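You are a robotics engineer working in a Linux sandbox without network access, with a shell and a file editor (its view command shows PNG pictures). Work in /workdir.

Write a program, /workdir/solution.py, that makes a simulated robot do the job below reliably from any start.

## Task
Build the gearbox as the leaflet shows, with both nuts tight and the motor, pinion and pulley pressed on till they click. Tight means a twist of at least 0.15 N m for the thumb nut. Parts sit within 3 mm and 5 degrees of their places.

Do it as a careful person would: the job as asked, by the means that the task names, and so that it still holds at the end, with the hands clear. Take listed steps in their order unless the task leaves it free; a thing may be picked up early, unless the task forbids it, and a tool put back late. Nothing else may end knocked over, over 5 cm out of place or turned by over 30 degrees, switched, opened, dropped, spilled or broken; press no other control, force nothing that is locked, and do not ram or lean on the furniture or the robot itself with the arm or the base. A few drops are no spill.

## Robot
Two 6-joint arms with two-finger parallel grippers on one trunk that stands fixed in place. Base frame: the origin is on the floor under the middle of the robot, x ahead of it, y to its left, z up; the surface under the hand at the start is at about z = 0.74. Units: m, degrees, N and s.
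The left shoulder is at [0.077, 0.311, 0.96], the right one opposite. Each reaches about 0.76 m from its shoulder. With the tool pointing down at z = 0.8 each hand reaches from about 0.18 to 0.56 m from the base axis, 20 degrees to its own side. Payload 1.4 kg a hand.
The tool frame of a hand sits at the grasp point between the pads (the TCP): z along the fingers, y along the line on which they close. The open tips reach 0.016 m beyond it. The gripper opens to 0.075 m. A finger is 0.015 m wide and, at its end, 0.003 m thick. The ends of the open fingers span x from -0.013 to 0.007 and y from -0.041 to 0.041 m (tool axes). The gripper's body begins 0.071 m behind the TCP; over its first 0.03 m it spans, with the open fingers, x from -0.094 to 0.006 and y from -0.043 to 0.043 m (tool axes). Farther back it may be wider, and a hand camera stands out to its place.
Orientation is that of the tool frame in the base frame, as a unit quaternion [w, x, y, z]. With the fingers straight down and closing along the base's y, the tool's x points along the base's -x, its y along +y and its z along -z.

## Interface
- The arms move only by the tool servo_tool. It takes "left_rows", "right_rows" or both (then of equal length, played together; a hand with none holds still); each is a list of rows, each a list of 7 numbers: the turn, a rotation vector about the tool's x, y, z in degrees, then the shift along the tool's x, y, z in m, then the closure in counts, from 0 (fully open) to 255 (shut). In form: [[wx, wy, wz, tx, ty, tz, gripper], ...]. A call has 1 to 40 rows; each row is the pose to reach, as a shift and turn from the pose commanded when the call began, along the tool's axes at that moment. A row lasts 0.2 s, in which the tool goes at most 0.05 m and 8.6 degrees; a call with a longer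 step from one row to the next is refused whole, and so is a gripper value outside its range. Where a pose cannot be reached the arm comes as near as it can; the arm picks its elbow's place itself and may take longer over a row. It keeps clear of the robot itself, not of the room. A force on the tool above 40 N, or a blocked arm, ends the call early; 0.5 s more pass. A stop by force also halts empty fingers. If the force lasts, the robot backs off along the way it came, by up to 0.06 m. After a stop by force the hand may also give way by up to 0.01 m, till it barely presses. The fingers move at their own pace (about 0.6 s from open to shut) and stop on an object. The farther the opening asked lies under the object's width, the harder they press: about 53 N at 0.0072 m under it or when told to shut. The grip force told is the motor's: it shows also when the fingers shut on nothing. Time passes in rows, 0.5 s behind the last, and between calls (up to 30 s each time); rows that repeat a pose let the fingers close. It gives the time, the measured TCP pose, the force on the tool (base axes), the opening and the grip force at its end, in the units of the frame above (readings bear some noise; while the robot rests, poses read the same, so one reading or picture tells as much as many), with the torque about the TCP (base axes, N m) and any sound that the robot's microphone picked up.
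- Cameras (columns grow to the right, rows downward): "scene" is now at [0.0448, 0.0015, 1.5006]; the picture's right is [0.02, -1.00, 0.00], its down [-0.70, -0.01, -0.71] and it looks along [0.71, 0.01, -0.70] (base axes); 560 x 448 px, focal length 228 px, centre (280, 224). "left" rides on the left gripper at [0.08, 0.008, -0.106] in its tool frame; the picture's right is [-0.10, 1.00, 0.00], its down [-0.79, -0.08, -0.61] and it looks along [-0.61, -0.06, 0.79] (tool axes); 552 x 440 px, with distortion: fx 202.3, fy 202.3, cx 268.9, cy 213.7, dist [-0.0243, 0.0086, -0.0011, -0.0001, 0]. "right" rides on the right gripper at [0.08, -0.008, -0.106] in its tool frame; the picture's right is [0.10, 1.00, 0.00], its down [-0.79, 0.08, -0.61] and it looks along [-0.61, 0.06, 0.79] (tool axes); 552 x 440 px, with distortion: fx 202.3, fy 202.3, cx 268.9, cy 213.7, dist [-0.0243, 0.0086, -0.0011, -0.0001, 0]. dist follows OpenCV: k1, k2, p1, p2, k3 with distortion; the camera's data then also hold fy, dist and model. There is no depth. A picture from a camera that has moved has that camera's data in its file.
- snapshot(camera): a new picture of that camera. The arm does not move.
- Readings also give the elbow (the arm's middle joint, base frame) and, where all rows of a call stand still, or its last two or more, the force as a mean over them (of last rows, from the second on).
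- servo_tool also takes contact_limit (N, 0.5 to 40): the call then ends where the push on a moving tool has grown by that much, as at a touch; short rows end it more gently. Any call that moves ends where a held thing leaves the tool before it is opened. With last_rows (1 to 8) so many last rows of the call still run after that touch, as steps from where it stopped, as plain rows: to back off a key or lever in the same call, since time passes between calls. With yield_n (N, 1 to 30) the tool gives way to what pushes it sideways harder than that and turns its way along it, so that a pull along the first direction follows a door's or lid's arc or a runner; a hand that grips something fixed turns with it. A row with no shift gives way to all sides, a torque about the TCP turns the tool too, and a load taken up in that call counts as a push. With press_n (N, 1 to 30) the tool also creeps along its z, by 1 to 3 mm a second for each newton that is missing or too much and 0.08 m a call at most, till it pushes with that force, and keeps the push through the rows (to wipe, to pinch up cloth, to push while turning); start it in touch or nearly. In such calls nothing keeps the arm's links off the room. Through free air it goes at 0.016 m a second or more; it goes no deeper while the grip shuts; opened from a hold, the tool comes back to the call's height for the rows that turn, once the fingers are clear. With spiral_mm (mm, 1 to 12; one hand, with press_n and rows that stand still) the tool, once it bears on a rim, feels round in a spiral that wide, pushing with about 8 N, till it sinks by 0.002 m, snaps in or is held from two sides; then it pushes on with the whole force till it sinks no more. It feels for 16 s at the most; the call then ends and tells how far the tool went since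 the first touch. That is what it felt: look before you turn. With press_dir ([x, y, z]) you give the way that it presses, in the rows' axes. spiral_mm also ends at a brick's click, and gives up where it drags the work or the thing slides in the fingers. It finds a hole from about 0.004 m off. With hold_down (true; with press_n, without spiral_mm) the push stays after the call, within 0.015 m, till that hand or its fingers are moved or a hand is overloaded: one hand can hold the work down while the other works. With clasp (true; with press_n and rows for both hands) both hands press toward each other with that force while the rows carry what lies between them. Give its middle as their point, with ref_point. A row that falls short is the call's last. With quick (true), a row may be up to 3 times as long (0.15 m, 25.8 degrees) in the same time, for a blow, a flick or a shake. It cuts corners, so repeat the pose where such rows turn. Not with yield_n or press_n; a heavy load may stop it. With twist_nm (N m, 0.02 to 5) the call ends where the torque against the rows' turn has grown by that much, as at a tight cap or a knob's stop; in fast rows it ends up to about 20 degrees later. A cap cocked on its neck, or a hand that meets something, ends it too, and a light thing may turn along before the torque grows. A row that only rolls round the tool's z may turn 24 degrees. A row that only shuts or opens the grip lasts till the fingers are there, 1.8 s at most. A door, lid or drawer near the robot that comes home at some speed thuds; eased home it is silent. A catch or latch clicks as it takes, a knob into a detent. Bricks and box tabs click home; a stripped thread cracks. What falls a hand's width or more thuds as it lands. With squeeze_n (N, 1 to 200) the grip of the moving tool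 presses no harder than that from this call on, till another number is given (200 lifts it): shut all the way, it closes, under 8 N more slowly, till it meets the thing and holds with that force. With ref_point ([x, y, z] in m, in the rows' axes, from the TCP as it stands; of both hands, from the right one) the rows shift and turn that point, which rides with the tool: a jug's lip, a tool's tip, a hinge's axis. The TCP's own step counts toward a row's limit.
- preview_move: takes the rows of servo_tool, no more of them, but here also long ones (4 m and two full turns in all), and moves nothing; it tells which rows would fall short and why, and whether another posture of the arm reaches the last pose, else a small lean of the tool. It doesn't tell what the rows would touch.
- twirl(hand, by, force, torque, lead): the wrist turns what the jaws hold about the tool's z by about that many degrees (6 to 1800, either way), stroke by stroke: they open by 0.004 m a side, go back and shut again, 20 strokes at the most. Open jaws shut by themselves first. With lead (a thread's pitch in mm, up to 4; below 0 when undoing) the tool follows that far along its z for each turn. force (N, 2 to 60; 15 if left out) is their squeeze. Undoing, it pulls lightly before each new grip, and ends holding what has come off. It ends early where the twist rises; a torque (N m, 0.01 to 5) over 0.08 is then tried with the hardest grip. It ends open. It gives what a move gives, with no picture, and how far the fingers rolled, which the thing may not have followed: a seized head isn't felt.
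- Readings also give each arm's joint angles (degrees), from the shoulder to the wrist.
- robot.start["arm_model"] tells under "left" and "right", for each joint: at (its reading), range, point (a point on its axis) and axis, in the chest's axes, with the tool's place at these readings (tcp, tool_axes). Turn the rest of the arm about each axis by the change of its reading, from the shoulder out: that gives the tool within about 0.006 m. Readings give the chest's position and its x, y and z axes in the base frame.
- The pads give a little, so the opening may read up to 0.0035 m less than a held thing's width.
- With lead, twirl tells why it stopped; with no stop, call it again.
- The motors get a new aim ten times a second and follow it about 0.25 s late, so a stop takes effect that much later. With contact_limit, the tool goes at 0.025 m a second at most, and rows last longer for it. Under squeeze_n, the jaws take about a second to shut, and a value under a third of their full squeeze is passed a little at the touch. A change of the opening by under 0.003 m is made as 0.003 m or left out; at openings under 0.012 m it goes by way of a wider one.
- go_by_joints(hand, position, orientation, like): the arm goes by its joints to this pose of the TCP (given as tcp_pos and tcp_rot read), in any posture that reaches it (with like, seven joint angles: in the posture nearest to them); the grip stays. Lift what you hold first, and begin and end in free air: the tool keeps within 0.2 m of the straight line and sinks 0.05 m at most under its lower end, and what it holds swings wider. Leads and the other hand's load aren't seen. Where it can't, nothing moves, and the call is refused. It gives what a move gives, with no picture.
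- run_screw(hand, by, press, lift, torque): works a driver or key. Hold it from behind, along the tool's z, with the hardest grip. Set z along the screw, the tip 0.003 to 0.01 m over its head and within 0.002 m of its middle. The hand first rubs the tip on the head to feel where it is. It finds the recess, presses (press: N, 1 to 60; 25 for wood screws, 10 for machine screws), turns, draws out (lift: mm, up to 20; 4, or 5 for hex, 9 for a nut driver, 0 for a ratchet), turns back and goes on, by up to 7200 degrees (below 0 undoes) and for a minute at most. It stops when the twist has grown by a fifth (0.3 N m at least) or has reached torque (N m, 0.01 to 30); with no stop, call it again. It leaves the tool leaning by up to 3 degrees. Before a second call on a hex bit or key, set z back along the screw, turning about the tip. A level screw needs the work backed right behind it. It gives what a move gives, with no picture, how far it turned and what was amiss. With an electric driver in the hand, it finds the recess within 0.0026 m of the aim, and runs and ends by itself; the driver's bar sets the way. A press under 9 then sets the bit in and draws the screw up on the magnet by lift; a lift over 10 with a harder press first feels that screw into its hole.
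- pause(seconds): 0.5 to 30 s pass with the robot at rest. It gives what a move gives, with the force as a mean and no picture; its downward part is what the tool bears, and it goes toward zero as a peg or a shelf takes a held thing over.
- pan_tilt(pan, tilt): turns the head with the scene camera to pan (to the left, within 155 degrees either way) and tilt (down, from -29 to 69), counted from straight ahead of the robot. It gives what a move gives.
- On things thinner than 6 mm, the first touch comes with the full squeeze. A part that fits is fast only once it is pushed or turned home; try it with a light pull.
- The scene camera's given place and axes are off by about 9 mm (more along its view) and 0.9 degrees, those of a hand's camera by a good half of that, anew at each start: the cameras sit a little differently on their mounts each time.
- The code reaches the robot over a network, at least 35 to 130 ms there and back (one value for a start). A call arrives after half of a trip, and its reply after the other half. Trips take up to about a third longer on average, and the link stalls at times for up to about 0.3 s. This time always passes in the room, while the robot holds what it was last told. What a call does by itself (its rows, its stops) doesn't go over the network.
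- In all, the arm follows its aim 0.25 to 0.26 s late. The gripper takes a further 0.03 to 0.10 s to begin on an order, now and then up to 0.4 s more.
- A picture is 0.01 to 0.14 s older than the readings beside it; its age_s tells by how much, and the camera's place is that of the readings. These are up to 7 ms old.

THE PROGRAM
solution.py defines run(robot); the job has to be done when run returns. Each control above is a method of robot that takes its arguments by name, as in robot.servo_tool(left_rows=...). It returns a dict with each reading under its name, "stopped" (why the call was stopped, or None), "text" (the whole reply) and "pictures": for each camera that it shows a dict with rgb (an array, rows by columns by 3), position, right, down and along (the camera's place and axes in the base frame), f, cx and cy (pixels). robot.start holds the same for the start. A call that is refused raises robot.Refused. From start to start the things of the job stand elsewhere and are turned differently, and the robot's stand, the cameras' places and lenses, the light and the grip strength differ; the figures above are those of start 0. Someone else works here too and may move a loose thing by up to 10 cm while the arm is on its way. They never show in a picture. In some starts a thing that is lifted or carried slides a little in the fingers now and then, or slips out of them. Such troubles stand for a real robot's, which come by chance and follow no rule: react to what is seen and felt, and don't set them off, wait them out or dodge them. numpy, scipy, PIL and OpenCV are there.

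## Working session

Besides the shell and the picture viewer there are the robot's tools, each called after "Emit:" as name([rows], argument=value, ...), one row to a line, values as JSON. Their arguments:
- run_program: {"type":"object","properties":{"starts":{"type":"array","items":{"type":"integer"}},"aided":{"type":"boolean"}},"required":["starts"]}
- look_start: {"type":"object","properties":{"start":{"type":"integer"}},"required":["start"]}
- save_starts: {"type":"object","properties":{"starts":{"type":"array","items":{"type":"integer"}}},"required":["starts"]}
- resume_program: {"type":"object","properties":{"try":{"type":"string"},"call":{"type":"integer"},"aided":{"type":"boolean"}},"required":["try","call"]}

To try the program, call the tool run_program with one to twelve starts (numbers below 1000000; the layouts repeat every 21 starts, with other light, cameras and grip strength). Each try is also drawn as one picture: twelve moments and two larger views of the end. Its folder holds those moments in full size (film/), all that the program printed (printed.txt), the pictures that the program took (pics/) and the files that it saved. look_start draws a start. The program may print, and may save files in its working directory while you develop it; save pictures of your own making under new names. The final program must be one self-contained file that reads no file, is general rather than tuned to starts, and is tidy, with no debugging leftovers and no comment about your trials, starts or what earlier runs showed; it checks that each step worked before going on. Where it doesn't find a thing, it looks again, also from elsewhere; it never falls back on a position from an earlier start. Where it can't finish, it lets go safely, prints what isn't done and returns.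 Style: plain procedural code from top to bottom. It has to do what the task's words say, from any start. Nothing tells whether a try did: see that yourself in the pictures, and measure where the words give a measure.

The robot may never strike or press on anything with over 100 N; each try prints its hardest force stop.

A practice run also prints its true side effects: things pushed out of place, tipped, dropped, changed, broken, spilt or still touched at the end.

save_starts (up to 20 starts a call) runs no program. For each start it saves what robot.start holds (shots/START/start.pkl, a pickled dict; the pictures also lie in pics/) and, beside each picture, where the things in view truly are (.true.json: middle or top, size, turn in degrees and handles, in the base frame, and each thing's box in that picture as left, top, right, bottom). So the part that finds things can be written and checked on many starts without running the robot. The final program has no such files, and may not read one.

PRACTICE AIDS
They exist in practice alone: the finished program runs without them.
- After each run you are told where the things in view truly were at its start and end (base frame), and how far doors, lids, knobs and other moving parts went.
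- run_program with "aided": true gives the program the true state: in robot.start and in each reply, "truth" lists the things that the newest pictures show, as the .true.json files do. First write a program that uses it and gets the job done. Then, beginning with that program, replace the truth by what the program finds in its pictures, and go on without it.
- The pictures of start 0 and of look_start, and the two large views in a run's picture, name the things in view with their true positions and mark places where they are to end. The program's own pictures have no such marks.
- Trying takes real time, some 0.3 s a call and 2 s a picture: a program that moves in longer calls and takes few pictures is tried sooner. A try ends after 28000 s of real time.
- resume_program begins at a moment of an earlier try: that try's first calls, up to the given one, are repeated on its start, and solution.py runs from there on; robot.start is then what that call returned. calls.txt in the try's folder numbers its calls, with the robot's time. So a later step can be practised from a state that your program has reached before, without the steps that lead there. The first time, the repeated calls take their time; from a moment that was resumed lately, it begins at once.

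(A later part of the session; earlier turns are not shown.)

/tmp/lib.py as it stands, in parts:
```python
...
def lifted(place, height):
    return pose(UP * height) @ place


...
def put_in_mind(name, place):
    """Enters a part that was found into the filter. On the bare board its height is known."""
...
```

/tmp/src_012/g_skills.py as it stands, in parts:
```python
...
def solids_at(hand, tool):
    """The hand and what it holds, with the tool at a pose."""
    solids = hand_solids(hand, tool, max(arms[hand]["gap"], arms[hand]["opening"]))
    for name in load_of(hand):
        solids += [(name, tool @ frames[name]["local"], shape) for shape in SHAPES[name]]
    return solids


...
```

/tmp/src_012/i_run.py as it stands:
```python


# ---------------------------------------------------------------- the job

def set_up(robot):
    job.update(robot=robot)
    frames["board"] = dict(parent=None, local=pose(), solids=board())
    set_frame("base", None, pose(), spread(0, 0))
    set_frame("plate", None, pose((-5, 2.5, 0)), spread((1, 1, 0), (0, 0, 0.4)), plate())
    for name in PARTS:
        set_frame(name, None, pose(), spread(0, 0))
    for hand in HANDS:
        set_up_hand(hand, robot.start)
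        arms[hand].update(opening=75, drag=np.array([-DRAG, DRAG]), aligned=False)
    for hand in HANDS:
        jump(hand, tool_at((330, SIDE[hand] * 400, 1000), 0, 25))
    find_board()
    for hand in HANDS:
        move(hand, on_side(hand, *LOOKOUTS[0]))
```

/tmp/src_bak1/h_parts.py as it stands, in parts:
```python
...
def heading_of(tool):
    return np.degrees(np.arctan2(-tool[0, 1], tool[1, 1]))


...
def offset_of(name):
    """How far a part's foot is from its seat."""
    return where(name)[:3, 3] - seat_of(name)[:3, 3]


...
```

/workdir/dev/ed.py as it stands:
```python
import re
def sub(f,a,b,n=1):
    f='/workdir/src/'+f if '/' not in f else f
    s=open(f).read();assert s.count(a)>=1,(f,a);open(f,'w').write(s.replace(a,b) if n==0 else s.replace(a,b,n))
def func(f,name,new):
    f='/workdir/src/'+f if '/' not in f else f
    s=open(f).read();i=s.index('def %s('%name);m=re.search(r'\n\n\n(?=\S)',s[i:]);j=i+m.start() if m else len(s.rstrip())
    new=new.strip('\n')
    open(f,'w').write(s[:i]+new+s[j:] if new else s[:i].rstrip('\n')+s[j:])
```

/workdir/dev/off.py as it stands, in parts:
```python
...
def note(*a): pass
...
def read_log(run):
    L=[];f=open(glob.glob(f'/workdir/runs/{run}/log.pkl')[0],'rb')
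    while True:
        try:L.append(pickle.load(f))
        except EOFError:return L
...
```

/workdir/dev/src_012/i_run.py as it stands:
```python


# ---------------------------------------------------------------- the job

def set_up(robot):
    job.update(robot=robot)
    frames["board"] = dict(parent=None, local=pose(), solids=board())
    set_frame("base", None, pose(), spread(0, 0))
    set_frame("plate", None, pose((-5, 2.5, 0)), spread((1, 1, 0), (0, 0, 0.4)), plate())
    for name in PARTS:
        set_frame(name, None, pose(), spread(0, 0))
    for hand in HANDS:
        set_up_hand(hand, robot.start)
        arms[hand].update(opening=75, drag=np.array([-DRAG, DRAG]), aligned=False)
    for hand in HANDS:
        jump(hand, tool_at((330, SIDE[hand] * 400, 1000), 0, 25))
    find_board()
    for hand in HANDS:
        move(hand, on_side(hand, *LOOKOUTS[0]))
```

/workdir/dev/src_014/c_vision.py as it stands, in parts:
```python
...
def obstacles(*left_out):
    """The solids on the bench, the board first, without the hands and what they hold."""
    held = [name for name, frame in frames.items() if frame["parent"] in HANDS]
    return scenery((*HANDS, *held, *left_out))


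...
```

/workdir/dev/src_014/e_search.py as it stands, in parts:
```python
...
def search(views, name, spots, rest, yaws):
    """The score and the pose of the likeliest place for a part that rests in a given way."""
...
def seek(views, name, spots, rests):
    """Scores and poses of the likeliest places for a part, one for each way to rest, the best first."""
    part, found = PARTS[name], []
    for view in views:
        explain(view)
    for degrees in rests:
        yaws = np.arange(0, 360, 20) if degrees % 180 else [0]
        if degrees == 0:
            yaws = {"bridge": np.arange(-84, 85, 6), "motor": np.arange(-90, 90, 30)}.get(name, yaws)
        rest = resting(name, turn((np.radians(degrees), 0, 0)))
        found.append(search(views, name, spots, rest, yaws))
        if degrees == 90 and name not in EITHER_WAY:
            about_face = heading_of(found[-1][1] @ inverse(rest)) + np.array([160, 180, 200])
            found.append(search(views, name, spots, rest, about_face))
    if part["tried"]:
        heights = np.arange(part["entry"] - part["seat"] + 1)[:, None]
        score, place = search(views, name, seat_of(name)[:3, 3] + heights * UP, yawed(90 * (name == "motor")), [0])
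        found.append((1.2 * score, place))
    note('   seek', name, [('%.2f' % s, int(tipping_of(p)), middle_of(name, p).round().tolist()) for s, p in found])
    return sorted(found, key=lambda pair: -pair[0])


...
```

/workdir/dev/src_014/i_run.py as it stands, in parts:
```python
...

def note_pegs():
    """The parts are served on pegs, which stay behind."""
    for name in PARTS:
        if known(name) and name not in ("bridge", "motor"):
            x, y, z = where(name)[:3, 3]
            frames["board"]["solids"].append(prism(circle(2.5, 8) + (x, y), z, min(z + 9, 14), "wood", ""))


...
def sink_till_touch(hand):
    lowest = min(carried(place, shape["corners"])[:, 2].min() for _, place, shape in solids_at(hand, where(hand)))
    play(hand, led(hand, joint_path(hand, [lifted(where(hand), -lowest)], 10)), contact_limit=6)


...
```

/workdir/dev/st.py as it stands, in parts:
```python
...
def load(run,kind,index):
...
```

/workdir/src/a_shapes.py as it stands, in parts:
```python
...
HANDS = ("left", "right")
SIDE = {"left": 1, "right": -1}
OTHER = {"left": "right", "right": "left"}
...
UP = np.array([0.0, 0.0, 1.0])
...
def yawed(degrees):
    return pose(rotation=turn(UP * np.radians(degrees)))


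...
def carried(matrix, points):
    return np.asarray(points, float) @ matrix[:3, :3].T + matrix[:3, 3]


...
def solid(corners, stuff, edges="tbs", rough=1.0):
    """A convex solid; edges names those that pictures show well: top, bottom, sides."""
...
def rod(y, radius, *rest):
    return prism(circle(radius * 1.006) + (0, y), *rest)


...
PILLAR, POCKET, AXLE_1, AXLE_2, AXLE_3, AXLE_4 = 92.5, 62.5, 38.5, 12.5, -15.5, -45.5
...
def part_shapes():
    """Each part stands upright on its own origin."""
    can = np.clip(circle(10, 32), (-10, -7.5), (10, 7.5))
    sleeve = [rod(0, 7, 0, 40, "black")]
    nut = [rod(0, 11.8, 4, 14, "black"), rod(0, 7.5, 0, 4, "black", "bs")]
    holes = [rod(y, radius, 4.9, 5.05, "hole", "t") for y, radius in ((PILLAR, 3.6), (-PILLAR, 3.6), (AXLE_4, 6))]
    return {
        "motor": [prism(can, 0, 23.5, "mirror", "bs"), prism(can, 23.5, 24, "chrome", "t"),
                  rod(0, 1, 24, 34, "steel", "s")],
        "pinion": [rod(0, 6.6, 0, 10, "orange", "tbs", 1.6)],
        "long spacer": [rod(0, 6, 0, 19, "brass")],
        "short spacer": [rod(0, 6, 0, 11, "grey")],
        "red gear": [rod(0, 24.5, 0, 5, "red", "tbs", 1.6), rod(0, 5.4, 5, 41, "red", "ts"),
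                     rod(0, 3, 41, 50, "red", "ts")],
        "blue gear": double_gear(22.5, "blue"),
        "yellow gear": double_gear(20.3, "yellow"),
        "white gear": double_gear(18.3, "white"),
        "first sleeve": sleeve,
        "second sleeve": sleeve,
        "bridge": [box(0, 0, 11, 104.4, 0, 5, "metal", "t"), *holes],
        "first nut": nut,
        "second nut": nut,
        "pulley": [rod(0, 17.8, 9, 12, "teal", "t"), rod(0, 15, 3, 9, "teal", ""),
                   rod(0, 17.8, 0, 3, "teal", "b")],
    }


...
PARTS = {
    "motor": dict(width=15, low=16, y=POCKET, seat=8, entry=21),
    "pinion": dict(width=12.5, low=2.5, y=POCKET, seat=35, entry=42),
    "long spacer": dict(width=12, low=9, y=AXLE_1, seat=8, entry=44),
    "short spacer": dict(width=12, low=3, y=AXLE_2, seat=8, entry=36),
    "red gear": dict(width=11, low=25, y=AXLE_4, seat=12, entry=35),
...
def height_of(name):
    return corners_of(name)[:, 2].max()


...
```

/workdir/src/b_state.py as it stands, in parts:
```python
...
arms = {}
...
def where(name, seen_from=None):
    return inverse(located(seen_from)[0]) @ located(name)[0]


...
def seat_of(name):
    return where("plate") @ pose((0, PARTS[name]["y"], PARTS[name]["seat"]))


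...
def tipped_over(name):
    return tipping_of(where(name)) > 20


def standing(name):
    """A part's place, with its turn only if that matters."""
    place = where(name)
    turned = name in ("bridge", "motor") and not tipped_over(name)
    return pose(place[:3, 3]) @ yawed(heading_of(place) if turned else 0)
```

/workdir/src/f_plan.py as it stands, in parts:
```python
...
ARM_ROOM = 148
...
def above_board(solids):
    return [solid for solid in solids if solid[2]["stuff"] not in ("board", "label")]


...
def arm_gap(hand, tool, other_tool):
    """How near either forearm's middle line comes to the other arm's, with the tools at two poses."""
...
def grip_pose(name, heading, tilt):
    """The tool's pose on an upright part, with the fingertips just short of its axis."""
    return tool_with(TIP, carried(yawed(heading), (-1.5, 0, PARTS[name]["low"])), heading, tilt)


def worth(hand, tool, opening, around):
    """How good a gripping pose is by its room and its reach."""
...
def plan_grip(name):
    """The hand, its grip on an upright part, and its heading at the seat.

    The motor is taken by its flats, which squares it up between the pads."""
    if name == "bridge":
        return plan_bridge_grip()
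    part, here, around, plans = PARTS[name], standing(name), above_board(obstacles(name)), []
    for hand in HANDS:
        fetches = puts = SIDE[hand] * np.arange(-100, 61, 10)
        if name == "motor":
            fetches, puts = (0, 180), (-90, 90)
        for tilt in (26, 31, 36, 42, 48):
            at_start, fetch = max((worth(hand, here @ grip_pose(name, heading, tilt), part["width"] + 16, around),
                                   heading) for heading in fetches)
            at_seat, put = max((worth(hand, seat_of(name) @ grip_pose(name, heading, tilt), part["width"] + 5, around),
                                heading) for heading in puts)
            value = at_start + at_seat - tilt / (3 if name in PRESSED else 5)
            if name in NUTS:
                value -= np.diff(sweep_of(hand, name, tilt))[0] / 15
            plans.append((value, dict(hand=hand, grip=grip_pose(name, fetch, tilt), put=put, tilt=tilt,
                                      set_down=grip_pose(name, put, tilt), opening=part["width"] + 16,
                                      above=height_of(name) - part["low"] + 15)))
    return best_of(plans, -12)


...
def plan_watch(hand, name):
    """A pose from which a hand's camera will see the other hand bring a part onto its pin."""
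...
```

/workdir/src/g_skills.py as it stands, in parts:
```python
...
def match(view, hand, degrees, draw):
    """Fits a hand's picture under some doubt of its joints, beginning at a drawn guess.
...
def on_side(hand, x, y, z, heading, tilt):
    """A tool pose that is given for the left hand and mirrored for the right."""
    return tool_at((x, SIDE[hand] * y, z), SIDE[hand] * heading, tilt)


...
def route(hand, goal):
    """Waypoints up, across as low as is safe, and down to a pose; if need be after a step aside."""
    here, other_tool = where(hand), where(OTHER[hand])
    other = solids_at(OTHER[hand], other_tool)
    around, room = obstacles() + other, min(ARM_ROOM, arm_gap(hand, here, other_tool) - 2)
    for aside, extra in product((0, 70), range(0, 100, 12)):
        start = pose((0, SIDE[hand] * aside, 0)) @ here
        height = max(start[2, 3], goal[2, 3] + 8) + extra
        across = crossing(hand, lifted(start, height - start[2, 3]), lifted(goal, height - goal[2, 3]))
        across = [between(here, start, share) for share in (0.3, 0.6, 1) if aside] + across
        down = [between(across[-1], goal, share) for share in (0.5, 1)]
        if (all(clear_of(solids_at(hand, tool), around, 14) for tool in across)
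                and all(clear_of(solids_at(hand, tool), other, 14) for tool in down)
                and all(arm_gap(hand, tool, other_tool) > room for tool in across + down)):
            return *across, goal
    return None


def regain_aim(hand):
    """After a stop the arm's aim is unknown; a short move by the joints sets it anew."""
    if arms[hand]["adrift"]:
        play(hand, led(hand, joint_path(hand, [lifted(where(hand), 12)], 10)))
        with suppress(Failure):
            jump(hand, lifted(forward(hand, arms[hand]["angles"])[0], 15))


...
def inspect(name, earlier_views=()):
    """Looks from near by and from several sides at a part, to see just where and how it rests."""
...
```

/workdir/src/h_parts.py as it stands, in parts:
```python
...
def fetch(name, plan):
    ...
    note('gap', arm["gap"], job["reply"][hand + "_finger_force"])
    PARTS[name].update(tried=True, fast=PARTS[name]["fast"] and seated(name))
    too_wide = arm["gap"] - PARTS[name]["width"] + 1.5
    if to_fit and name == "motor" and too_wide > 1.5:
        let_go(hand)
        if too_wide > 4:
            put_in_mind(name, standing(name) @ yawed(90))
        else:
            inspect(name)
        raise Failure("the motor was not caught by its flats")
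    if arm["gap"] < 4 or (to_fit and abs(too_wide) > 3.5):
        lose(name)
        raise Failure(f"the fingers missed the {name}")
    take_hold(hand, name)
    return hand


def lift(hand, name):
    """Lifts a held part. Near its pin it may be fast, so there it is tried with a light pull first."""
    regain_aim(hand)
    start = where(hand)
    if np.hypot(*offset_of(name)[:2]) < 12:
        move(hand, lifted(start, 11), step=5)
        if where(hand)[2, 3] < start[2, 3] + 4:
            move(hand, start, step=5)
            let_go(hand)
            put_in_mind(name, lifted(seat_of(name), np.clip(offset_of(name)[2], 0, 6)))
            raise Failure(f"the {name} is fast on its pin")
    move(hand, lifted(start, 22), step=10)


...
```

```bash
cd /workdir/dev && cat > e1.py <<'E'
from ed import *
sub('h_parts.py','''    regain_aim(hand)
    start = where(hand)
    if np.hypot''','''    start = where(hand)
    if np.hypot''')
sub('h_parts.py','''            put_in_mind(name, lifted(seat_of(name), np.clip(offset_of(name)[2], 0, 6)))
''','''            inspect(name)
''')
E
python3 e1.py; cat > t4.py <<'E'
from st import *
import off
run='014_start27'
off.note=lambda *a:0
ST=pickle.load(open(f'/workdir/runs/{run}/states.pkl','rb'))[0]
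for s in ST:
    if s[0]!='fit_part': continue
    i,a=load(run,'fit_part',s[1]);name=a[0]
    if tipped_over(name): continue
    plan=plan_grip(name);h=plan['hand'];arms[h].update(plan)
    out=[]
    for room in (0,148):
        off.ARM_ROOM=room;t=time.time();w=plan_watch(OTHER[h],name)
        out.append((w[:3,3].round(),round(heading_of(w)),round(arm_gap(OTHER[h],w,seat_of(name)@plan['set_down'])),round(time.time()-t,1)))
    print(i,name,h,plan['put'],*out)
for s in ST:
    if s[0]=='travel' and s[1]>600:
        i,a=load(run,'travel',s[1]);h=a[0];t=time.time()
        r=route(h,a[1]);g=arm_gap(h,where(h),where(OTHER[h]))
        p=[route(x,on_side(x,-170,330,140,-25,25)) for x in HANDS]
        print(i,h,round(g),None if r is None else (len(r),round(min(arm_gap(h,x,where(OTHER[h])) for x in r))),[None if q is None else (q[0][:3,3]-where(x)[:3,3]).round() for q,x in zip(p,HANDS)],round(time.time()-t,1))
E
python3 t4.py
```

```text
23 motor left -90 (array([-136.,  -48.,   35.]), -35, 189, 0.4) (array([-136.,  -48.,   35.]), -35, 189, 0.4)
52 pinion left -30 (array([-62., -97.,  56.]), -5, 219, 0.2) (array([-62., -97.,  56.]), -5, 219, 0.2)
81 long spacer left 30 (array([ 83., -67.,  59.]), 45, 165, 0.1) (array([  83., -107.,   59.]), 45, 197, 0.2)
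105 short spacer left -20 (array([ -55., -115.,   51.]), -15, 173, 0.2) (array([ -55., -115.,   51.]), -15, 173, 0.2)
129 red gear right 30 (array([-56., 124.,  49.]), 5, 224, 0.2) (array([-56., 124.,  49.]), 5, 224, 0.2)
152 blue gear left -70 (array([ -97., -118.,   73.]), -35, 203, 0.1) (array([ -97., -118.,   73.]), -35, 203, 0.1)
175 yellow gear left -70 (array([-97., -90.,  51.]), -35, 204, 0.1) (array([-97., -90.,  51.]), -35, 204, 0.1)
198 white gear left -70 (array([-77., -78.,  59.]), -25, 213, 0.2) (array([-77., -78.,  59.]), -25, 213, 0.1)
220 first sleeve right 20 (array([ -0., 238., 108.]), -5, 223, 0.2) (array([ -0., 238., 108.]), -5, 223, 0.2)
244 second sleeve right 30 (array([-50.,  46.,  78.]), 15, 195, 0.2) (array([-50.,  46.,  78.]), 15, 195, 0.1)
268 bridge right 90 (array([-34., 197., 108.]), 35, 269, 0.0) (array([-34., 197., 108.]), 35, 269, 0.0)
297 first nut left -20 (array([-32., -42., 109.]), -5, 187, 0.2) (array([-32., -42., 109.]), -5, 187, 0.3)
435 second nut right 20 (array([-26.,  51., 108.]), 5, 182, 0.3) (array([-26.,  51., 108.]), 5, 182, 0.3)
592 pulley right 50 (array([-93.,  69.,  76.]), 35, 155, 0.2) (array([-110.,   97.,   76.]), 25, 207, 0.2)
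643 pulley right 60 (array([-133.,   76.,   76.]), 35, 192, 0.2) (array([-133.,   76.,   76.]), 35, 192, 0.1)
647 pulley right 60 (array([-133.,   76.,   76.]), 35, 192, 0.2) (array([-133.,   76.,   76.]), 35, 192, 0.1)
648 pulley right 60 (array([-133.,   76.,   76.]), 35, 192, 0.1) (array([-133.,   76.,   76.]), 35, 192, 0.1)
643 right 157 None [array([ 0.,  0., 76.]), array([ 0.,  0., 89.])] 0.5
646 left 139 (4, 139) [array([ 0.,  0., 76.]), array([ 0.,  0., 48.])] 0.2
647 right 138 (3, 137) [array([ 0.,  0., 76.]), array([ 0.,  0., 48.])] 0.2
648 right 137 (3, 137) [array([ 0.,  0., 76.]), array([ 0.,  0., 42.])] 0.2
```

```bash
cd /workdir/dev && cat > e1.py <<'E'
from ed import *
sub('g_skills.py','''    other = solids_at(OTHER[hand], other_tool)
    around, room = obstacles() + other, min(ARM_ROOM, arm_gap(hand, here, other_tool) - 2)
    for aside, extra in product((0, 70), range(0, 100, 12)):''','''    other, gap = solids_at(OTHER[hand], other_tool), arm_gap(hand, here, other_tool)
    around, room = obstacles() + other, min(ARM_ROOM, gap - 2)
    for aside, extra in product((0, 70) if gap > ARM_ROOM else (70, 0), range(0, 100, 12)):''')
E
python3 e1.py; python3 t4.py | tail -4; cat ../src/c_vision.py
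```

```text
643 right 157 None [array([ 0.,  0., 76.]), array([ 0.,  0., 89.])] 0.5
646 left 139 (8, 159) [array([ 0., 21.,  0.]), array([ 0.,  0., 48.])] 0.4
647 right 138 (3, 137) [array([ 0., 21.,  0.]), array([ 0.,  0., 48.])] 0.4
648 right 137 (8, 137) [array([ 0., 21.,  0.]), array([  0., -21.,   0.])] 0.2


# ---------------------------------------------------------------- pictures

# log(red / green), log(blue / green) and log(brightness / the board's) of each stuff: on
# upright faces, which mirror the green board, on top faces, and the spread of both.
COLOURS = {
    "room": ((0.08, -0.17, 0.2), (0.08, -0.17, 0.2), (0.08, 0.13, 0.5)),
    "finger": ((0.02, -0.17, -1.05), (0.02, -0.17, -1.05), (0.08, 0.12, 0.35)),
    "board": ((0.3, -0.41, -0.6), (-0.34, -0.44, 0.0), (0.11, 0.13, 0.25)),
    "label": ((0.02, -0.16, 0.25), (0.02, -0.16, 0.25), (0.08, 0.13, 0.6)),
    "wood": ((0.15, -0.45, -0.3), (0.15, -0.35, 0.3), (0.09, 0.15, 0.4)),
    "metal": ((-0.1, -0.2, -0.1), (0.02, -0.04, 0.33), (0.07, 0.08, 0.22)),
    "steel": ((-0.05, -0.17, -0.1), (0.0, -0.05, 0.3), (0.1, 0.14, 0.5)),
    "mirror": ((-0.28, -0.45, -0.4), (0.0, -0.03, 0.5), (0.17, 0.18, 0.3)),
    "chrome": ((-0.1, -0.2, -0.1), (0.02, -0.04, 0.1), (0.08, 0.09, 0.6)),
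    "hole": ((-0.1, -0.2, -0.4), (-0.1, -0.2, -0.4), (0.25, 0.25, 0.6)),
    "terminal": ((-0.4, -0.25, -0.7), (-0.4, -0.25, -0.7), (0.3, 0.15, 0.6)),
    "black": ((-0.15, -0.25, -1.35), (0.02, -0.04, -0.5), (0.12, 0.12, 0.33)),
    "grey": ((-0.12, -0.16, -0.45), (-0.03, -0.05, 0.2), (0.07, 0.08, 0.22)),
    "white": ((0.0, -0.1, 0.05), (0.0, -0.02, 0.6), (0.05, 0.07, 0.25)),
    "brass": ((-0.03, -1.15, -0.6), (0.18, -0.9, -0.15), (0.13, 0.33, 0.28)),
    "yellow": ((0.2, -1.2, -0.4), (0.11, -1.2, 0.3), (0.08, 0.24, 0.3)),
    "orange": ((0.62, -0.8, -0.8), (0.5, -0.66, 0.1), (0.16, 0.16, 0.3)),
    "red": ((1.15, -0.23, -0.7), (1.02, -0.1, -0.28), (0.27, 0.11, 0.3)),
    "blue": ((-0.43, 0.43, -0.55), (-0.43, 0.47, -0.05), (0.14, 0.13, 0.3)),
    "teal": ((-0.72, -0.41, -0.84), (-0.8, -0.37, -0.25), (0.17, 0.09, 0.35)),
}


def tints(light):
    """The measures of COLOURS, from linear light."""
    levels = 255 * np.maximum(light, 0) ** 0.45 + 12
    red, green, blue = np.moveaxis(np.log(levels), -1, 0)
    return np.stack([red - green, blue - green, np.log(levels.mean(-1))], -1)


def likeness(tint, stuff, top):
    mean, sigma = COLOURS[stuff][top], COLOURS[stuff][2]
    return 1 / (1 + (np.square((tint - mean) / sigma).sum(-1) / 8) ** 2)


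def make_view(camera, picture):
    light = cv2.GaussianBlur((picture["rgb"] / 255).astype(np.float32) ** 2.2, (0, 0), 0.6)
    tint = tints(light)
    green = (tint[..., 0] < -0.13) & (tint[..., 1] < -0.2) & (tint[..., 0] - tint[..., 1] > -0.15)
    tint[..., 2] -= np.median(tint[green, 2]) if green.any() else 0
    return dict(frame=camera + " camera", light=light, tint=tint, green=green,
                focal=np.array([picture["f"], picture.get("fy", picture["f"])]),
                centre=np.array([picture["cx"], picture["cy"]]),
                lens=np.array(picture.get("dist", np.zeros(5)), float))


def distorted(view, flat):
    k1, k2, p1, p2, k3 = view["lens"]
    x, y = flat[..., 0], flat[..., 1]
    r2 = np.minimum(x * x + y * y, 4)
    k = 1 + r2 * (k1 + r2 * (k2 + r2 * k3))
    return np.stack([x * k + 2 * p1 * x * y + p2 * (r2 + 2 * x * x),
                     y * k + 2 * p2 * x * y + p1 * (r2 + 2 * y * y)], -1)


def project(view, eye, points):
    seen = (points - eye[:3, 3]) @ eye[:3, :3]
    flat = seen[..., :2] / np.maximum(seen[..., 2:], 1)
    return distorted(view, flat) * view["focal"] + view["centre"]


def rays(view, eye, pixels):
    flat = goal = (pixels - view["centre"]) / view["focal"]
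    for _ in range(4):
        flat = flat + goal - distorted(view, flat)
    return unit(np.c_[flat, np.ones(len(flat))] @ eye[:3, :3].T)


def in_picture(view, pixels, margin=6):
    size = np.array(view["green"].shape[::-1])
    return ((pixels > margin) & (pixels < size - 1 - margin)).all(-1)


def scenery(left_out=()):
    """All solids, each with its frame's name and pose."""
    return [(name, place, shape) for name, frame in frames.items()
            if frame["solids"] and name not in left_out
            for place in [where(name)] for shape in frame["solids"]]


def obstacles(*left_out):
    """The solids on the bench, the board first, without the hands and what they hold."""
    held = [name for name, frame in frames.items() if frame["parent"] in HANDS]
    return scenery((*HANDS, *held, *left_out))


def cast(origin, directions, solids, swell=0.0):
    """Distance, solid number and face normal of each ray's first hit."""
    depth, hit = np.full(len(directions), np.inf), np.full(len(directions), -1)
    normal = np.zeros_like(directions)
    for number, (_, place, shape) in enumerate(solids):
        offset = carried(place, shape["middle"]) - origin
        outside = offset @ offset - (shape["radius"] + 4) ** 2
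        near = np.flatnonzero(directions @ offset > (np.sqrt(outside) if outside > 0 else -np.inf))
        if not len(near) or (shape["stuff"] == "lens" and outside < 0):
            continue
        normals = shape["planes"][:, :3] @ place[:3, :3].T
        margin = 2.5 if shape["stuff"] == "hand" else swell
        height = normals @ (origin - place[:3, 3]) + shape["planes"][:, 3] - margin
        slope = directions[near] @ normals.T + 1e-12
        entries = np.where(slope < 0, -height / slope, -np.inf)
        entry = entries.max(1)
        leave = np.where(slope > 0, -height / slope, np.inf).min(1)
        first = (0 < entry) & (entry < np.minimum(leave, depth[near]))
        depth[near[first]], hit[near[first]] = entry[first], number
        normal[near[first]] = normals[entries[first].argmax(1)]
    return depth, hit, normal


def subset(table, kept):
    return {key: column[kept] for key, column in table.items()}


def outline_points(shape, eye, focal):
    """Points, directions and stretch numbers along the edges that a solid shows to the eye."""
    planes, lines = shape["planes"], shape["lines"]
    front = planes[:, :3] @ eye + planes[:, 3] > 0
    sharp = (planes[lines[:, 2], :3] * planes[lines[:, 3], :3]).sum(1) < 0.6
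    one, two = front[lines[:, 2]], front[lines[:, 3]]
    lines = lines[(one != two) | (one & sharp & (shape["stuff"] != "finger"))]
    starts = shape["corners"][lines[:, 0]]
    spans = shape["corners"][lines[:, 1]] - starts
    step = min(np.linalg.norm(eye - shape["middle"]), 300) / focal * (2 + shape["radius"] / 100)
    ends = np.cumsum(np.r_[0, np.linalg.norm(spans, axis=1)])
    marks = np.arange(step / 2, ends[-1], step)
    line = np.searchsorted(ends, marks) - 1
    share = (marks - ends[line]) / (ends[line + 1] - ends[line])
    x, y, _ = ((starts + spans / 2 - shape["middle"]) / shape["half"]).T
    stretch = 4 * lines[:, 4] + 2 * (x + 0.9 * y > 0) + (y > 0.9 * x)
    return starts[line] + share[:, None] * spans[line], unit(spans)[line], stretch[line]


def expected_edges(view, solids):
    """The edge points that should show in the picture, with what lies on either side."""
    eye, pieces = where(view["frame"]), []
    for number, (_, place, shape) in enumerate(solids):
        local, along, stretch = outline_points(shape, carried(inverse(place), eye[:3, 3]),
                                               view["focal"][0])
        pieces.append((local, carried(place, local), along @ place[:3, :3].T,
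                       np.full(len(local), number), 12 * number + stretch))
    edges = dict(zip(("local", "point", "along", "solid", "stretch"),
                     map(np.concatenate, zip(*pieces))))
    edges["pixel"] = project(view, eye, edges["point"])
    sight = edges["point"] - eye[:3, 3]
    edges = subset(edges, in_picture(view, edges["pixel"]) & (sight @ eye[:3, 2] > 20))
    sight = edges["point"] - eye[:3, 3]
    depth = cast(eye[:3, 3], unit(sight), solids, -0.2)[0]
    edges = subset(edges, depth > np.linalg.norm(sight, axis=1) - 0.4)
    along = unit(project(view, eye, edges["point"] + 0.1 * edges["along"]) - edges["pixel"])
    edges["across"] = along[:, ::-1] * (1, -1)
    beside = [edges["pixel"] + s * edges["across"] for s in (-0.7, 0.7, -2.2, 2.2)]
    _, hit, normal = cast(eye[:3, 3], rays(view, eye, np.vstack(beside)), solids)
    stuff = np.array([shape["stuff"] for _, _, shape in solids] + ["room"])[hit].reshape(4, -1)
    normal = normal.reshape(4, -1, 3)
    edges["stuff"], edges["top"] = stuff[:2].T, normal[:2, :, 2].T > 0.7
    edges["clean"] = (stuff[:2] == stuff[2:]).all(0)
    edges["frame"] = np.array([list(frames).index(name) for name, _, _ in solids])[edges["solid"]]
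    rough = np.array([shape["rough"] for _, _, shape in solids])[edges["solid"]]
    edges["rough"] = np.hypot(rough, 60 / np.linalg.norm(edges["point"] - eye[:3, 3], axis=1))
    dark = np.isin(stuff[:2], ("black", "finger")).all(0)
    marked = (stuff[0] != stuff[1]) | ((normal[0] * normal[1]).sum(1) < 0.6)
    return subset(edges, marked & ~dark & ~np.isin(stuff, ("hand", "lens")).any(0))


def sampled(image, pixels):
    pixels = pixels.astype(np.float32)
    return cv2.remap(image, pixels[..., 0], pixels[..., 1], cv2.INTER_CUBIC,
                     borderMode=cv2.BORDER_REPLICATE)


def find_edges(view, edges, reach):
    """For each expected point, the offsets of the three likeliest edges across it."""
    widest = int(reach.max() + 3)
    offsets = np.arange(-widest, widest + 0.1, 0.5)
    across = edges["across"]
    line = edges["pixel"][:, None] + offsets[:, None] * across[:, None]
    aside = 0.8 * across[:, None, ::-1] * (1, -1)
    profile = (sampled(view["light"], line + aside) + sampled(view["light"], line - aside)) / 2
    slope = np.linalg.norm(profile[:, 2:] - profile[:, :-2], axis=2)
    before, peak, after = slope[:, 2:-4], slope[:, 3:-3], slope[:, 4:-2]
    offsets = offsets[4:-4]
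    score = peak * 115 / (np.abs(profile[:, 4:-4]).mean(2) + 0.01) ** 0.55
    score *= (peak > before) & (peak >= after) & (np.abs(offsets) <= reach[:, None])
    colours = np.array([[COLOURS[stuff] for stuff in pair] for pair in edges["stuff"]])
    means = np.where(edges["top"][..., None], colours[:, :, 1], colours[:, :, 0])
    sigma = np.linalg.norm(np.hypot(colours[:, :, 2], np.ptp(colours[:, :, :2], axis=2) / 2), axis=1)
    contrast = (means[:, 1] - means[:, 0]) / sigma
    strength = np.square(contrast).sum(1, keepdims=True)
    tint = tints(profile)
    shown = ((tint[:, 8:] - tint[:, :-8]) * (contrast / sigma)[:, None]).sum(2) / (strength + 1e-6)
    score *= np.where(strength > 4, np.clip((shown - 0.08) / 0.3, 0, 1), 1)
    best = np.argsort(-score, axis=1)[:, :3]
    found = offsets + 0.25 * (before - after) / np.minimum(before - 2 * peak + after, -1e-9)
    found, score = np.take_along_axis(found, best, 1), np.take_along_axis(score, best, 1)
    return np.where((score > 0.3 * score[:, :1]) & (score > 4), found, 1e3)


def edge_slopes(view, edges):
    """Where the edge points now fall, across their edges, and how that hangs on the state."""
    eye, eye_twists = located(view["frame"])
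    moved = np.zeros(len(edges["frame"]))
    slopes = np.zeros((len(moved), len(belief["covariance"])))
    for number in np.unique(edges["frame"]):
        own = edges["frame"] == number
        place, twists = located(list(frames)[number])
        points, across = carried(place, edges["local"][own]), edges["across"][own]
        moved[own] = ((project(view, eye, points) - edges["pixel"][own]) * across).sum(1)
        seen = (points - eye[:3, 3]) @ eye[:3, :3]
        pull = across * view["focal"] / seen[:, 2:]
        pull = np.c_[pull, -(pull * seen[:, :2]).sum(1) / seen[:, 2]] @ eye[:3, :3].T
        slopes[own] = np.c_[pull, np.cross(points, pull)] @ (twists - eye_twists)
    return moved, slopes


def fit(view, first_step=None, earlier=False):
    """Corrects the filter by a picture, and notes its edge points with their misses in pixels."""
    prior = posterior = belief["covariance"]
    change = np.zeros(len(prior)) if first_step is None else first_step
    nudge(change)
    for widest in (8, 5, 3, 1.7, 1, 0.5):
        edges = expected_edges(view, scenery(ARM_FRAMES) + view["hands"] if earlier else scenery())
        if not len(edges["frame"]):
            miss = np.zeros(0)
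            break
        slopes = edge_slopes(view, edges)[1]
        sigma = np.sqrt(((slopes @ prior) * slopes).sum(1) + 0.25)
        if sigma.max() < 0.7 * widest:
            continue
        sigma = np.minimum(sigma, widest)
        found = find_edges(view, edges, 2.5 * sigma + 1.7)
        scale = sigma * edges["rough"]
        trust = np.where(edges["clean"], 1, 0.25) * weights_of(edges) / scale ** 2
        trust[(sigma > 2.5) & ~np.isin(edges["stuff"], ("board", "finger")).any(1)] *= 0.2
        for slack in (2, 1.5, 1, 1, 1):
            moved, slopes = edge_slopes(view, edges)
            misses = moved[:, None] - found
            miss = misses[np.arange(len(misses)), np.abs(misses).argmin(1)]
            weight = trust / (1 + (miss / (scale * slack)) ** 2) ** 2
            information = slopes.T @ (slopes * weight[:, None])
            posterior = np.linalg.solve(np.eye(len(prior)) + prior @ information, prior)
            step = posterior @ (information @ change - slopes.T @ (weight * miss)) - change
            nudge(step)
            change = change + step
    belief["covariance"] = (posterior + posterior.T) / 2
    view.update(eye=where(view["frame"]), edges=dict(edges, miss=miss / edges["rough"]))


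def weights_of(edges):
    """Points along one stretch of an edge share their errors, and so count for less."""
    _, stretch, count = np.unique(edges["stretch"], return_inverse=True, return_counts=True)
    return 1 / (1 + count[stretch] / 10)


def edges_of(view, *names):
    numbers = [list(frames).index(name) for name in names]
    return subset(view["edges"], np.isin(view["edges"]["frame"], numbers))


def agreement(views, *names):
    """The share of some frames' edge points that the pictures bear out, and their number."""
    tables = [edges_of(view, *names) for view in views]
    borne = sum(weights_of(edges) @ (np.abs(edges["miss"]) < 0.7) for edges in tables)
    total = sum(weights_of(edges).sum() for edges in tables)
    return borne / max(total, 1e-6), sum(len(edges["miss"]) for edges in tables)


def likeliest_step(views, name, sigmas):
    """Of many changes of a part's pose, the one under which most of its edges show."""
    draws = np.random.default_rng(0).normal(size=(4000, 6)) * np.linspace(0, 1.3, 4000)[:, None]
    slot, shown, weights = frames[name]["slot"], [], []
    for view in views:
        edges = edges_of(view, name)
        if len(edges["miss"]):
            moved, slopes = edge_slopes(view, edges)
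            moved = moved + (draws * sigmas) @ slopes[:, slot].T
            found = find_edges(view, edges, np.minimum(2.5 * moved.std(0) + 3, 40))
            misses = np.abs(moved[..., None] - found).min(2)
            shown.append(1 / (1 + (misses / 1.5 / edges["rough"]) ** 2))
            weights.append(weights_of(edges))
    support = np.average(np.hstack(shown), 1, np.hstack(weights))
    step = np.zeros(len(belief["covariance"]))
    step[slot] = sigmas * draws[np.argmax(support - 0.01 * np.square(draws) @ (sigmas > 0))]
    return step


def best_shift(image, template):
    """By how many pixels a template fits best off the middle of an image."""
    match = cv2.matchTemplate(image.astype(np.float32), template.astype(np.float32), cv2.TM_CCOEFF_NORMED)
    return np.array(cv2.minMaxLoc(match)[3]) - np.array(match.shape[::-1]) // 2


def board_mark(view):
    """A point of the board, and the pixel at which the green of the picture puts it."""
    eye, green, solids = where(view["frame"]), view["green"][::4, ::4], scenery()
    pixels = np.argwhere(np.ones_like(green))[:, ::-1] * 4.0
    sight = rays(view, eye, pixels)
    depth, hit, _ = cast(eye[:3, 3], sight, solids)
    expected = np.flatnonzero(hit == 0) if (hit == 0).any() else np.zeros(1, int)
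    spot = expected[np.argmin(np.square(pixels[expected] - pixels[expected].mean(0)).sum(1))]
    shift = 4 * best_shift(green, (hit == 0).reshape(green.shape)[10:-10, 10:-10])
    return "board", eye[:3, 3] + min(depth[spot], 500) * sight[spot], pixels[spot] + shift


def finger_mark(view, name):
    """A fingertip, and the pixel at which the dark wedge in the picture puts it."""
    eye, place = where(view["frame"]), where(name)
    pixel = project(view, eye, carried(place, TIP))
    window = np.argwhere(np.ones((41, 41)))[:, ::-1] + pixel.round() - 20
    hit = cast(eye[:3, 3], rays(view, eye, window), [(name, place, shape) for shape in finger(name[1])])[1]
    dark = -np.minimum(view["tint"][..., 2], -0.3)
    around = cv2.getRectSubPix(dark.astype(np.float32), (101, 101), tuple(pixel.round()))
    return name, TIP, pixel + best_shift(around, (hit >= 0).reshape(41, 41))


def coarse_step(view, fingers):
    """The change of state that lays the board and the fingers roughly over their pictures."""
    names, points, pixels = zip(board_mark(view), *(finger_mark(view, name) for name in fingers))
    marks = dict(frame=np.repeat([list(frames).index(name) for name in names], 2),
                 local=np.repeat(points, 2, 0), pixel=np.repeat(pixels, 2, 0),
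                 across=np.tile(np.eye(2), (len(names), 1)))
    moved, slopes = edge_slopes(view, marks)
    gain = belief["covariance"] @ slopes.T
    return -gain @ np.linalg.solve(slopes @ gain + np.eye(len(moved)), moved)
```

```bash
cd /workdir && for d in runs/01[234]_*; do echo "$(basename $d): $(grep -c FAILURE $d/dev.txt) $(grep FAILURE $d/dev.txt | head -2 | sed 's/.*FAILURE//' | cut -c1-60 | tr '\n' '|') => $(grep -E 'built|Not done' $d/printed.txt | tail -1 | cut -c1-60)"; done; grep -h "refit" runs/014*/dev.txt | awk '{print}' | python3 -c "
import sys,re,numpy as np
for l in sys.stdin:
    v=re.findall(r'\[([^\]]*)\]',l)[-1]
    try: v=np.array(v.split(),float)
    except: continue
    if np.linalg.norm(v)>2.5: print(l.strip()[:130])
" | head -30
```

```text
012_start0: 2  the bridge does not go on| the bridge does not go on| => 
012_start1: 1  the bridge is not where it was| => 
012_start10: 2  the fingers missed the motor| the fingers missed the motor| => 
012_start11: 0  => 
012_start2: 2  the bridge does not go on| the bridge does not go on| => 
012_start3: 0  => 
012_start4: 0  => 
012_start5: 3  the motor does not go on| the left arm was stopped (stopped in row 8 (left hand): the| => 
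012_start6: 0  => 
012_start7: 2  the left arm was stopped (stopped in row 5 (left hand): the| the bridge is not where it was| => 
012_start8: 0  => 
012_start9: 0  => 
013_start12: 0  => The gearbox is built.
013_start13: 0  => The gearbox is built.
013_start14: 9  the fingers missed the bridge | the bridge is not where it was | => The gearbox is built.
013_start15: 0  => The gearbox is built.
013_start16: 0  => The gearbox is built.
013_start17: 12  the left arm was stopped (stopped in row 35 (left hand): th| the second nut has slipped out | => Not done: second nut, pulley.
014_start14: 12  the first nut has not caught the thread | the left arm was stopped (stopped in row 3 (left hand): the| => Not done: first nut, second nut, pulley.
014_start17: 0  => The gearbox is built.
014_start22: 0  => The gearbox is built.
014_start24: 0  => The gearbox is built.
014_start27: 11  the left arm was stopped (None) | the right arm was stopped (None) | => Not done: pulley.
014_start31: 0  => The gearbox is built.
[446 791 5090]    refit ('left',) first nut 0.11 59 [ 0.27 61.  ] [-3.08  1.71  0.  ]
[494 898 5471]    refit ('left',) first nut 0.20 70 [ 0.27 71.  ] [-3.82  1.98  0.  ]
```

```bash
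cd /workdir/dev && cat > t5.py <<'E'
import os;os.environ['SRC']='a'
from off import *
for d in sorted(glob.glob('/workdir/runs/01[1234]_*')):
    run=os.path.basename(d)
    try:L=read_log(run)
    except Exception: continue
    last={};out=[];n=0
    for i,(nm,k,r,_) in enumerate(L):
        if 'truth' not in r: continue
        n+=1
        tcp=[np.array(r[h+'_tcp_pos']) for h in HANDS if h+'_tcp_pos' in r]
        names=[t['name'] for t in r['truth']]
        for t in r['truth']:
            if names.count(t['name'])>1 or t['name'] in('thumb nut','pillar sleeve') or 'centre' not in t: continue
            c=np.array(t['centre'])
            if t['name'] in last and np.linalg.norm(c-last[t['name']][0])>.004 and tcp and min(np.linalg.norm(c-p) for p in tcp)>.06 and last[t['name']][1]>.06:
                out.append((i,t['name'],((c-last[t['name']][0])*1000).round().tolist()))
            if tcp: last[t['name']]=c,min(np.linalg.norm(c-p) for p in tcp)
    print(run,n,out[:3])
E
python3 t5.py; cat ../runs/014_start22/printed.txt | tail -5
```

```text
011_start1 350 []
011_start2 327 []
012_start0 154 []
012_start1 230 []
012_start10 43 []
012_start11 252 []
012_start2 165 []
012_start3 175 []
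012_start4 239 []
012_start5 166 []
012_start6 212 []
012_start7 99 []
012_start8 233 []
012_start9 186 []
013_start12 617 []
013_start13 621 []
013_start14 742 []
013_start15 602 []
013_start16 560 []
013_start17 472 []
014_start14 496 [(303, 'white double gear', [-5.0, 0.0, 5.0]), (303, 'yellow double gear', [-4.0, 1.0, 4.0]), (303, 'blue double gear', [-3.0, 1.0, 3.0])]
014_start17 592 []
014_start22 680 []
014_start24 596 []
014_start27 676 [(638, 'white double gear', [-3.0, 0.0, 3.0]), (638, 'pinion gear', [-3.0, 0.0, 3.0])]
014_start31 627 []
The gearbox is built.
```

```bash
cd /workdir/dev && sed -i 's/note_pegs/add_pegs/' ../src/i_run.py && cat > final.py <<'E'
# final.py [out] : the program without the development notes
import glob,re,sys,ast
src=''.join(open(f).read() for f in sorted(glob.glob('/workdir/src/[a-z]_*.py')))
src=''.join(l for l in src.splitlines(True) if not re.match(r'\s*note(_fit|_misses|_status|_held)?\(',l))
out=sys.argv[1] if len(sys.argv)>1 else '/tmp/final.py'
open(out,'w').write(src);tree=ast.parse(src)
import builtins
top={n.name for n in tree.body if isinstance(n,(ast.FunctionDef,ast.ClassDef))}
for n in tree.body:
    if isinstance(n,ast.Assign): top|={x.id for t in n.targets for x in ast.walk(t) if isinstance(x,ast.Name)}
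    if isinstance(n,(ast.Import,ast.ImportFrom)): top|={a.asname or a.name for a in n.names}
used={x.id for x in ast.walk(tree) if isinstance(x,ast.Name) and isinstance(x.ctx,ast.Load)}
print('unused globals',top-used)
for f in tree.body:
    if isinstance(f,ast.FunctionDef):
        st={x.id for x in ast.walk(f) if isinstance(x,ast.Name) and isinstance(x.ctx,ast.Store)}|{a.arg for x in ast.walk(f) if isinstance(x,ast.arguments) for a in x.args+[y for y in (x.vararg,x.kwarg) if y]}|{x.name for x in ast.walk(f) if isinstance(x,ast.ExceptHandler) and x.name}
        ld={x.id for x in ast.walk(f) if isinstance(x,ast.Name) and isinstance(x.ctx,ast.Load)}
        if st-ld-{'_'}: print('unused',f.name,st-ld-{'_'})
        if ld-st-top-set(dir(builtins)): print('UNDEFINED',f.name,ld-st-top-set(dir(builtins)))
        if st&top: print('shadows',f.name,st&top)
L=src.splitlines();print(len(L),'lines')
for i,l in enumerate(L):
    if len(l)>110: print(i+1,len(l),l.strip()[:70])
E
python3 final.py
```

```text
unused globals {'run'}
shadows best_shift {'match'}
UNDEFINED move {'step'}
shadows above_board {'solid'}
shadows plan_grip {'fetch'}
2030 lines
172 114 holes = [rod(y, radius, 4.9, 5.05, "hole", "t") for y, radius in ((PIL
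1142 115 score, place = search(views, name, seat_of(name)[:3, 3] + heights * UP
1303 114 at_start, fetch = max((worth(hand, here @ grip_pose(name, heading, til
1305 119 at_seat, put = max((worth(hand, seat_of(name) @ grip_pose(name, headin
1994 114 lowest = min(carried(place, shape["corners"])[:, 2].min() for _, place
```

```bash
cd /workdir/dev && cat > e1.py <<'E'
from ed import *
sub('a_shapes.py','''    holes = [rod(y, radius, 4.9, 5.05, "hole", "t") for y, radius in ((PILLAR, 3.6), (-PILLAR, 3.6), (AXLE_4, 6))]
''','''    holes = [rod(y, radius, 4.9, 5.05, "hole", "t")
             for y, radius in ((PILLAR, 3.6), (-PILLAR, 3.6), (AXLE_4, 6))]
''')
sub('e_search.py','''        heights = np.arange(part["entry"] - part["seat"] + 1)[:, None]
        score, place = search(views, name, seat_of(name)[:3, 3] + heights * UP, yawed(90 * (name == "motor")), [0])
''','''        on_pin = seat_of(name)[:3, 3] + np.arange(part["entry"] - part["seat"] + 1)[:, None] * UP
        score, place = search(views, name, on_pin, yawed(90 * (name == "motor")), [0])
''')
sub('c_vision.py','''    match = cv2.matchTemplate(image.astype(np.float32), template.astype(np.float32), cv2.TM_CCOEFF_NORMED)
    return np.array(cv2.minMaxLoc(match)[3]) - np.array(match.shape[::-1]) // 2''','''    fits = cv2.matchTemplate(image.astype(np.float32), template.astype(np.float32), cv2.TM_CCOEFF_NORMED)
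    return np.array(cv2.minMaxLoc(fits)[3]) - np.array(fits.shape[::-1]) // 2''')
sub('f_plan.py','''[solid for solid in solids if solid[2]["stuff"] not in ("board", "label")]''','''[(name, place, shape) for name, place, shape in solids if shape["stuff"] not in ("board", "label")]''')
sub('f_plan.py','''    part, here, around, plans = PARTS[name], standing(name), above_board(obstacles(name)), []
    for hand in HANDS:
        fetches = puts = SIDE[hand] * np.arange(-100, 61, 10)
        if name == "motor":
            fetches, puts = (0, 180), (-90, 90)
        for tilt in (26, 31, 36, 42, 48):
            at_start, fetch = max((worth(hand, here @ grip_pose(name, heading, tilt), part["width"] + 16, around),
                                   heading) for heading in fetches)
            at_seat, put = max((worth(hand, seat_of(name) @ grip_pose(name, heading, tilt), part["width"] + 5, around),
                                heading) for heading in puts)
''','''    here, there, width = standing(name), seat_of(name), PARTS[name]["width"]
    around, plans = above_board(obstacles(name)), []
    for hand in HANDS:
        takes = puts = SIDE[hand] * np.arange(-100, 61, 10)
        if name == "motor":
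            takes, puts = (0, 180), (-90, 90)
        for tilt in (26, 31, 36, 42, 48):
            at_start, take = max((worth(hand, here @ grip_pose(name, heading, tilt), width + 16, around),
                                  heading) for heading in takes)
            at_seat, put = max((worth(hand, there @ grip_pose(name, heading, tilt), width + 5, around),
                                heading) for heading in puts)
''')
sub('f_plan.py','''grip=grip_pose(name, fetch, tilt), put=put, tilt=tilt,
                                      set_down=grip_pose(name, put, tilt), opening=part["width"] + 16,
                                      above=height_of(name) - part["low"] + 15)))''','''grip=grip_pose(name, take, tilt), put=put, tilt=tilt,
                                      set_down=grip_pose(name, put, tilt), opening=width + 16,
                                      above=height_of(name) - PARTS[name]["low"] + 15)))''')
sub('i_run.py','''    lowest = min(carried(place, shape["corners"])[:, 2].min() for _, place, shape in solids_at(hand, where(hand)))
''','''    solids = solids_at(hand, where(hand))
    lowest = min(carried(place, shape["corners"])[:, 2].min() for _, place, shape in solids)
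''')
E
python3 e1.py; python3 final.py; cd ..; python3 - <<'E'
import glob,re,collections
T=collections.defaultdict(list)
for f in sorted(glob.glob('runs/01[34]_*/dev.txt')):
    cur=None
    for l in open(f):
        m=re.search(r'===== (.*?) (left|right) tilt',l)
        if m: cur=m.group(1);T[cur].append('');continue
        if cur:
            for k,c in((' down [','d'),(' wiggle [','w'),(' seat [','S'),('first turn','S'),(' press ','p')):
                if k in l: T[cur][-1]+=c
for k,v in T.items(): print(k,' '.join(x[:14] or '-' for x in v))
E
```

```text
unused globals {'run'}
UNDEFINED move {'step'}
2033 lines
motor dwSpppp dSppp dwSpppp dwSppp dSpppp dwSppppp dwSpppp dSppppp dwSppppp dwSpppp dwSppp dSpp
pinion dwSpp dS dwSp dwSp dwSpp dwSp dwS dwSp dwwwdwSpp dwSp dwSppp dSpp
long spacer dS dwS dS dwS dwS dwS dS dS dwS dwS dwS dS
short spacer dwS dwS dS dS dwS dS dS dS dwwwdwS dwS dwS dwS
red gear dwS dwSw dwS dwS dwS dwS dwS dwS dS dwS dwS dS
blue gear dwS dS dS dwS dwS dwS dS dS dwwwdS dwS dwS dwS
yellow gear dwS dwS dwS dwS dwS dwS dS dwS dwwwdwS dwS dS dwS
white gear dwwwS dS dwS dwS dwS dwS dwS dS dwwwdwS dwS dwS dwS
first sleeve dS dS dwS dwS dS dwS dS dwS dwS dwSw dwS dwS
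second sleeve dwS dS dS dwS dS dwS dwS dwS dS dS dwS dwS
bridge dwS dwSww - - - - - - d dwwwdwS dS dSww - dS dS dS dS dS dS dwS
first nut dwS dwS dwwwdwS - S dwS dwS dwS dwwSdddddddddd - - dwS dwS dwwwdS dwwwdS dwS
second nut dS dS dS dwS dwS - d - dwS dwwS dwS dwS dS
pulley dwSppppp dwSppppp dwSppp dwSppp dwwwdwSppp dSppppp dwwwSpppp dwSppppp dwSppppppwpppp - - - - - - - - - - - dwwwdwSppppp
```

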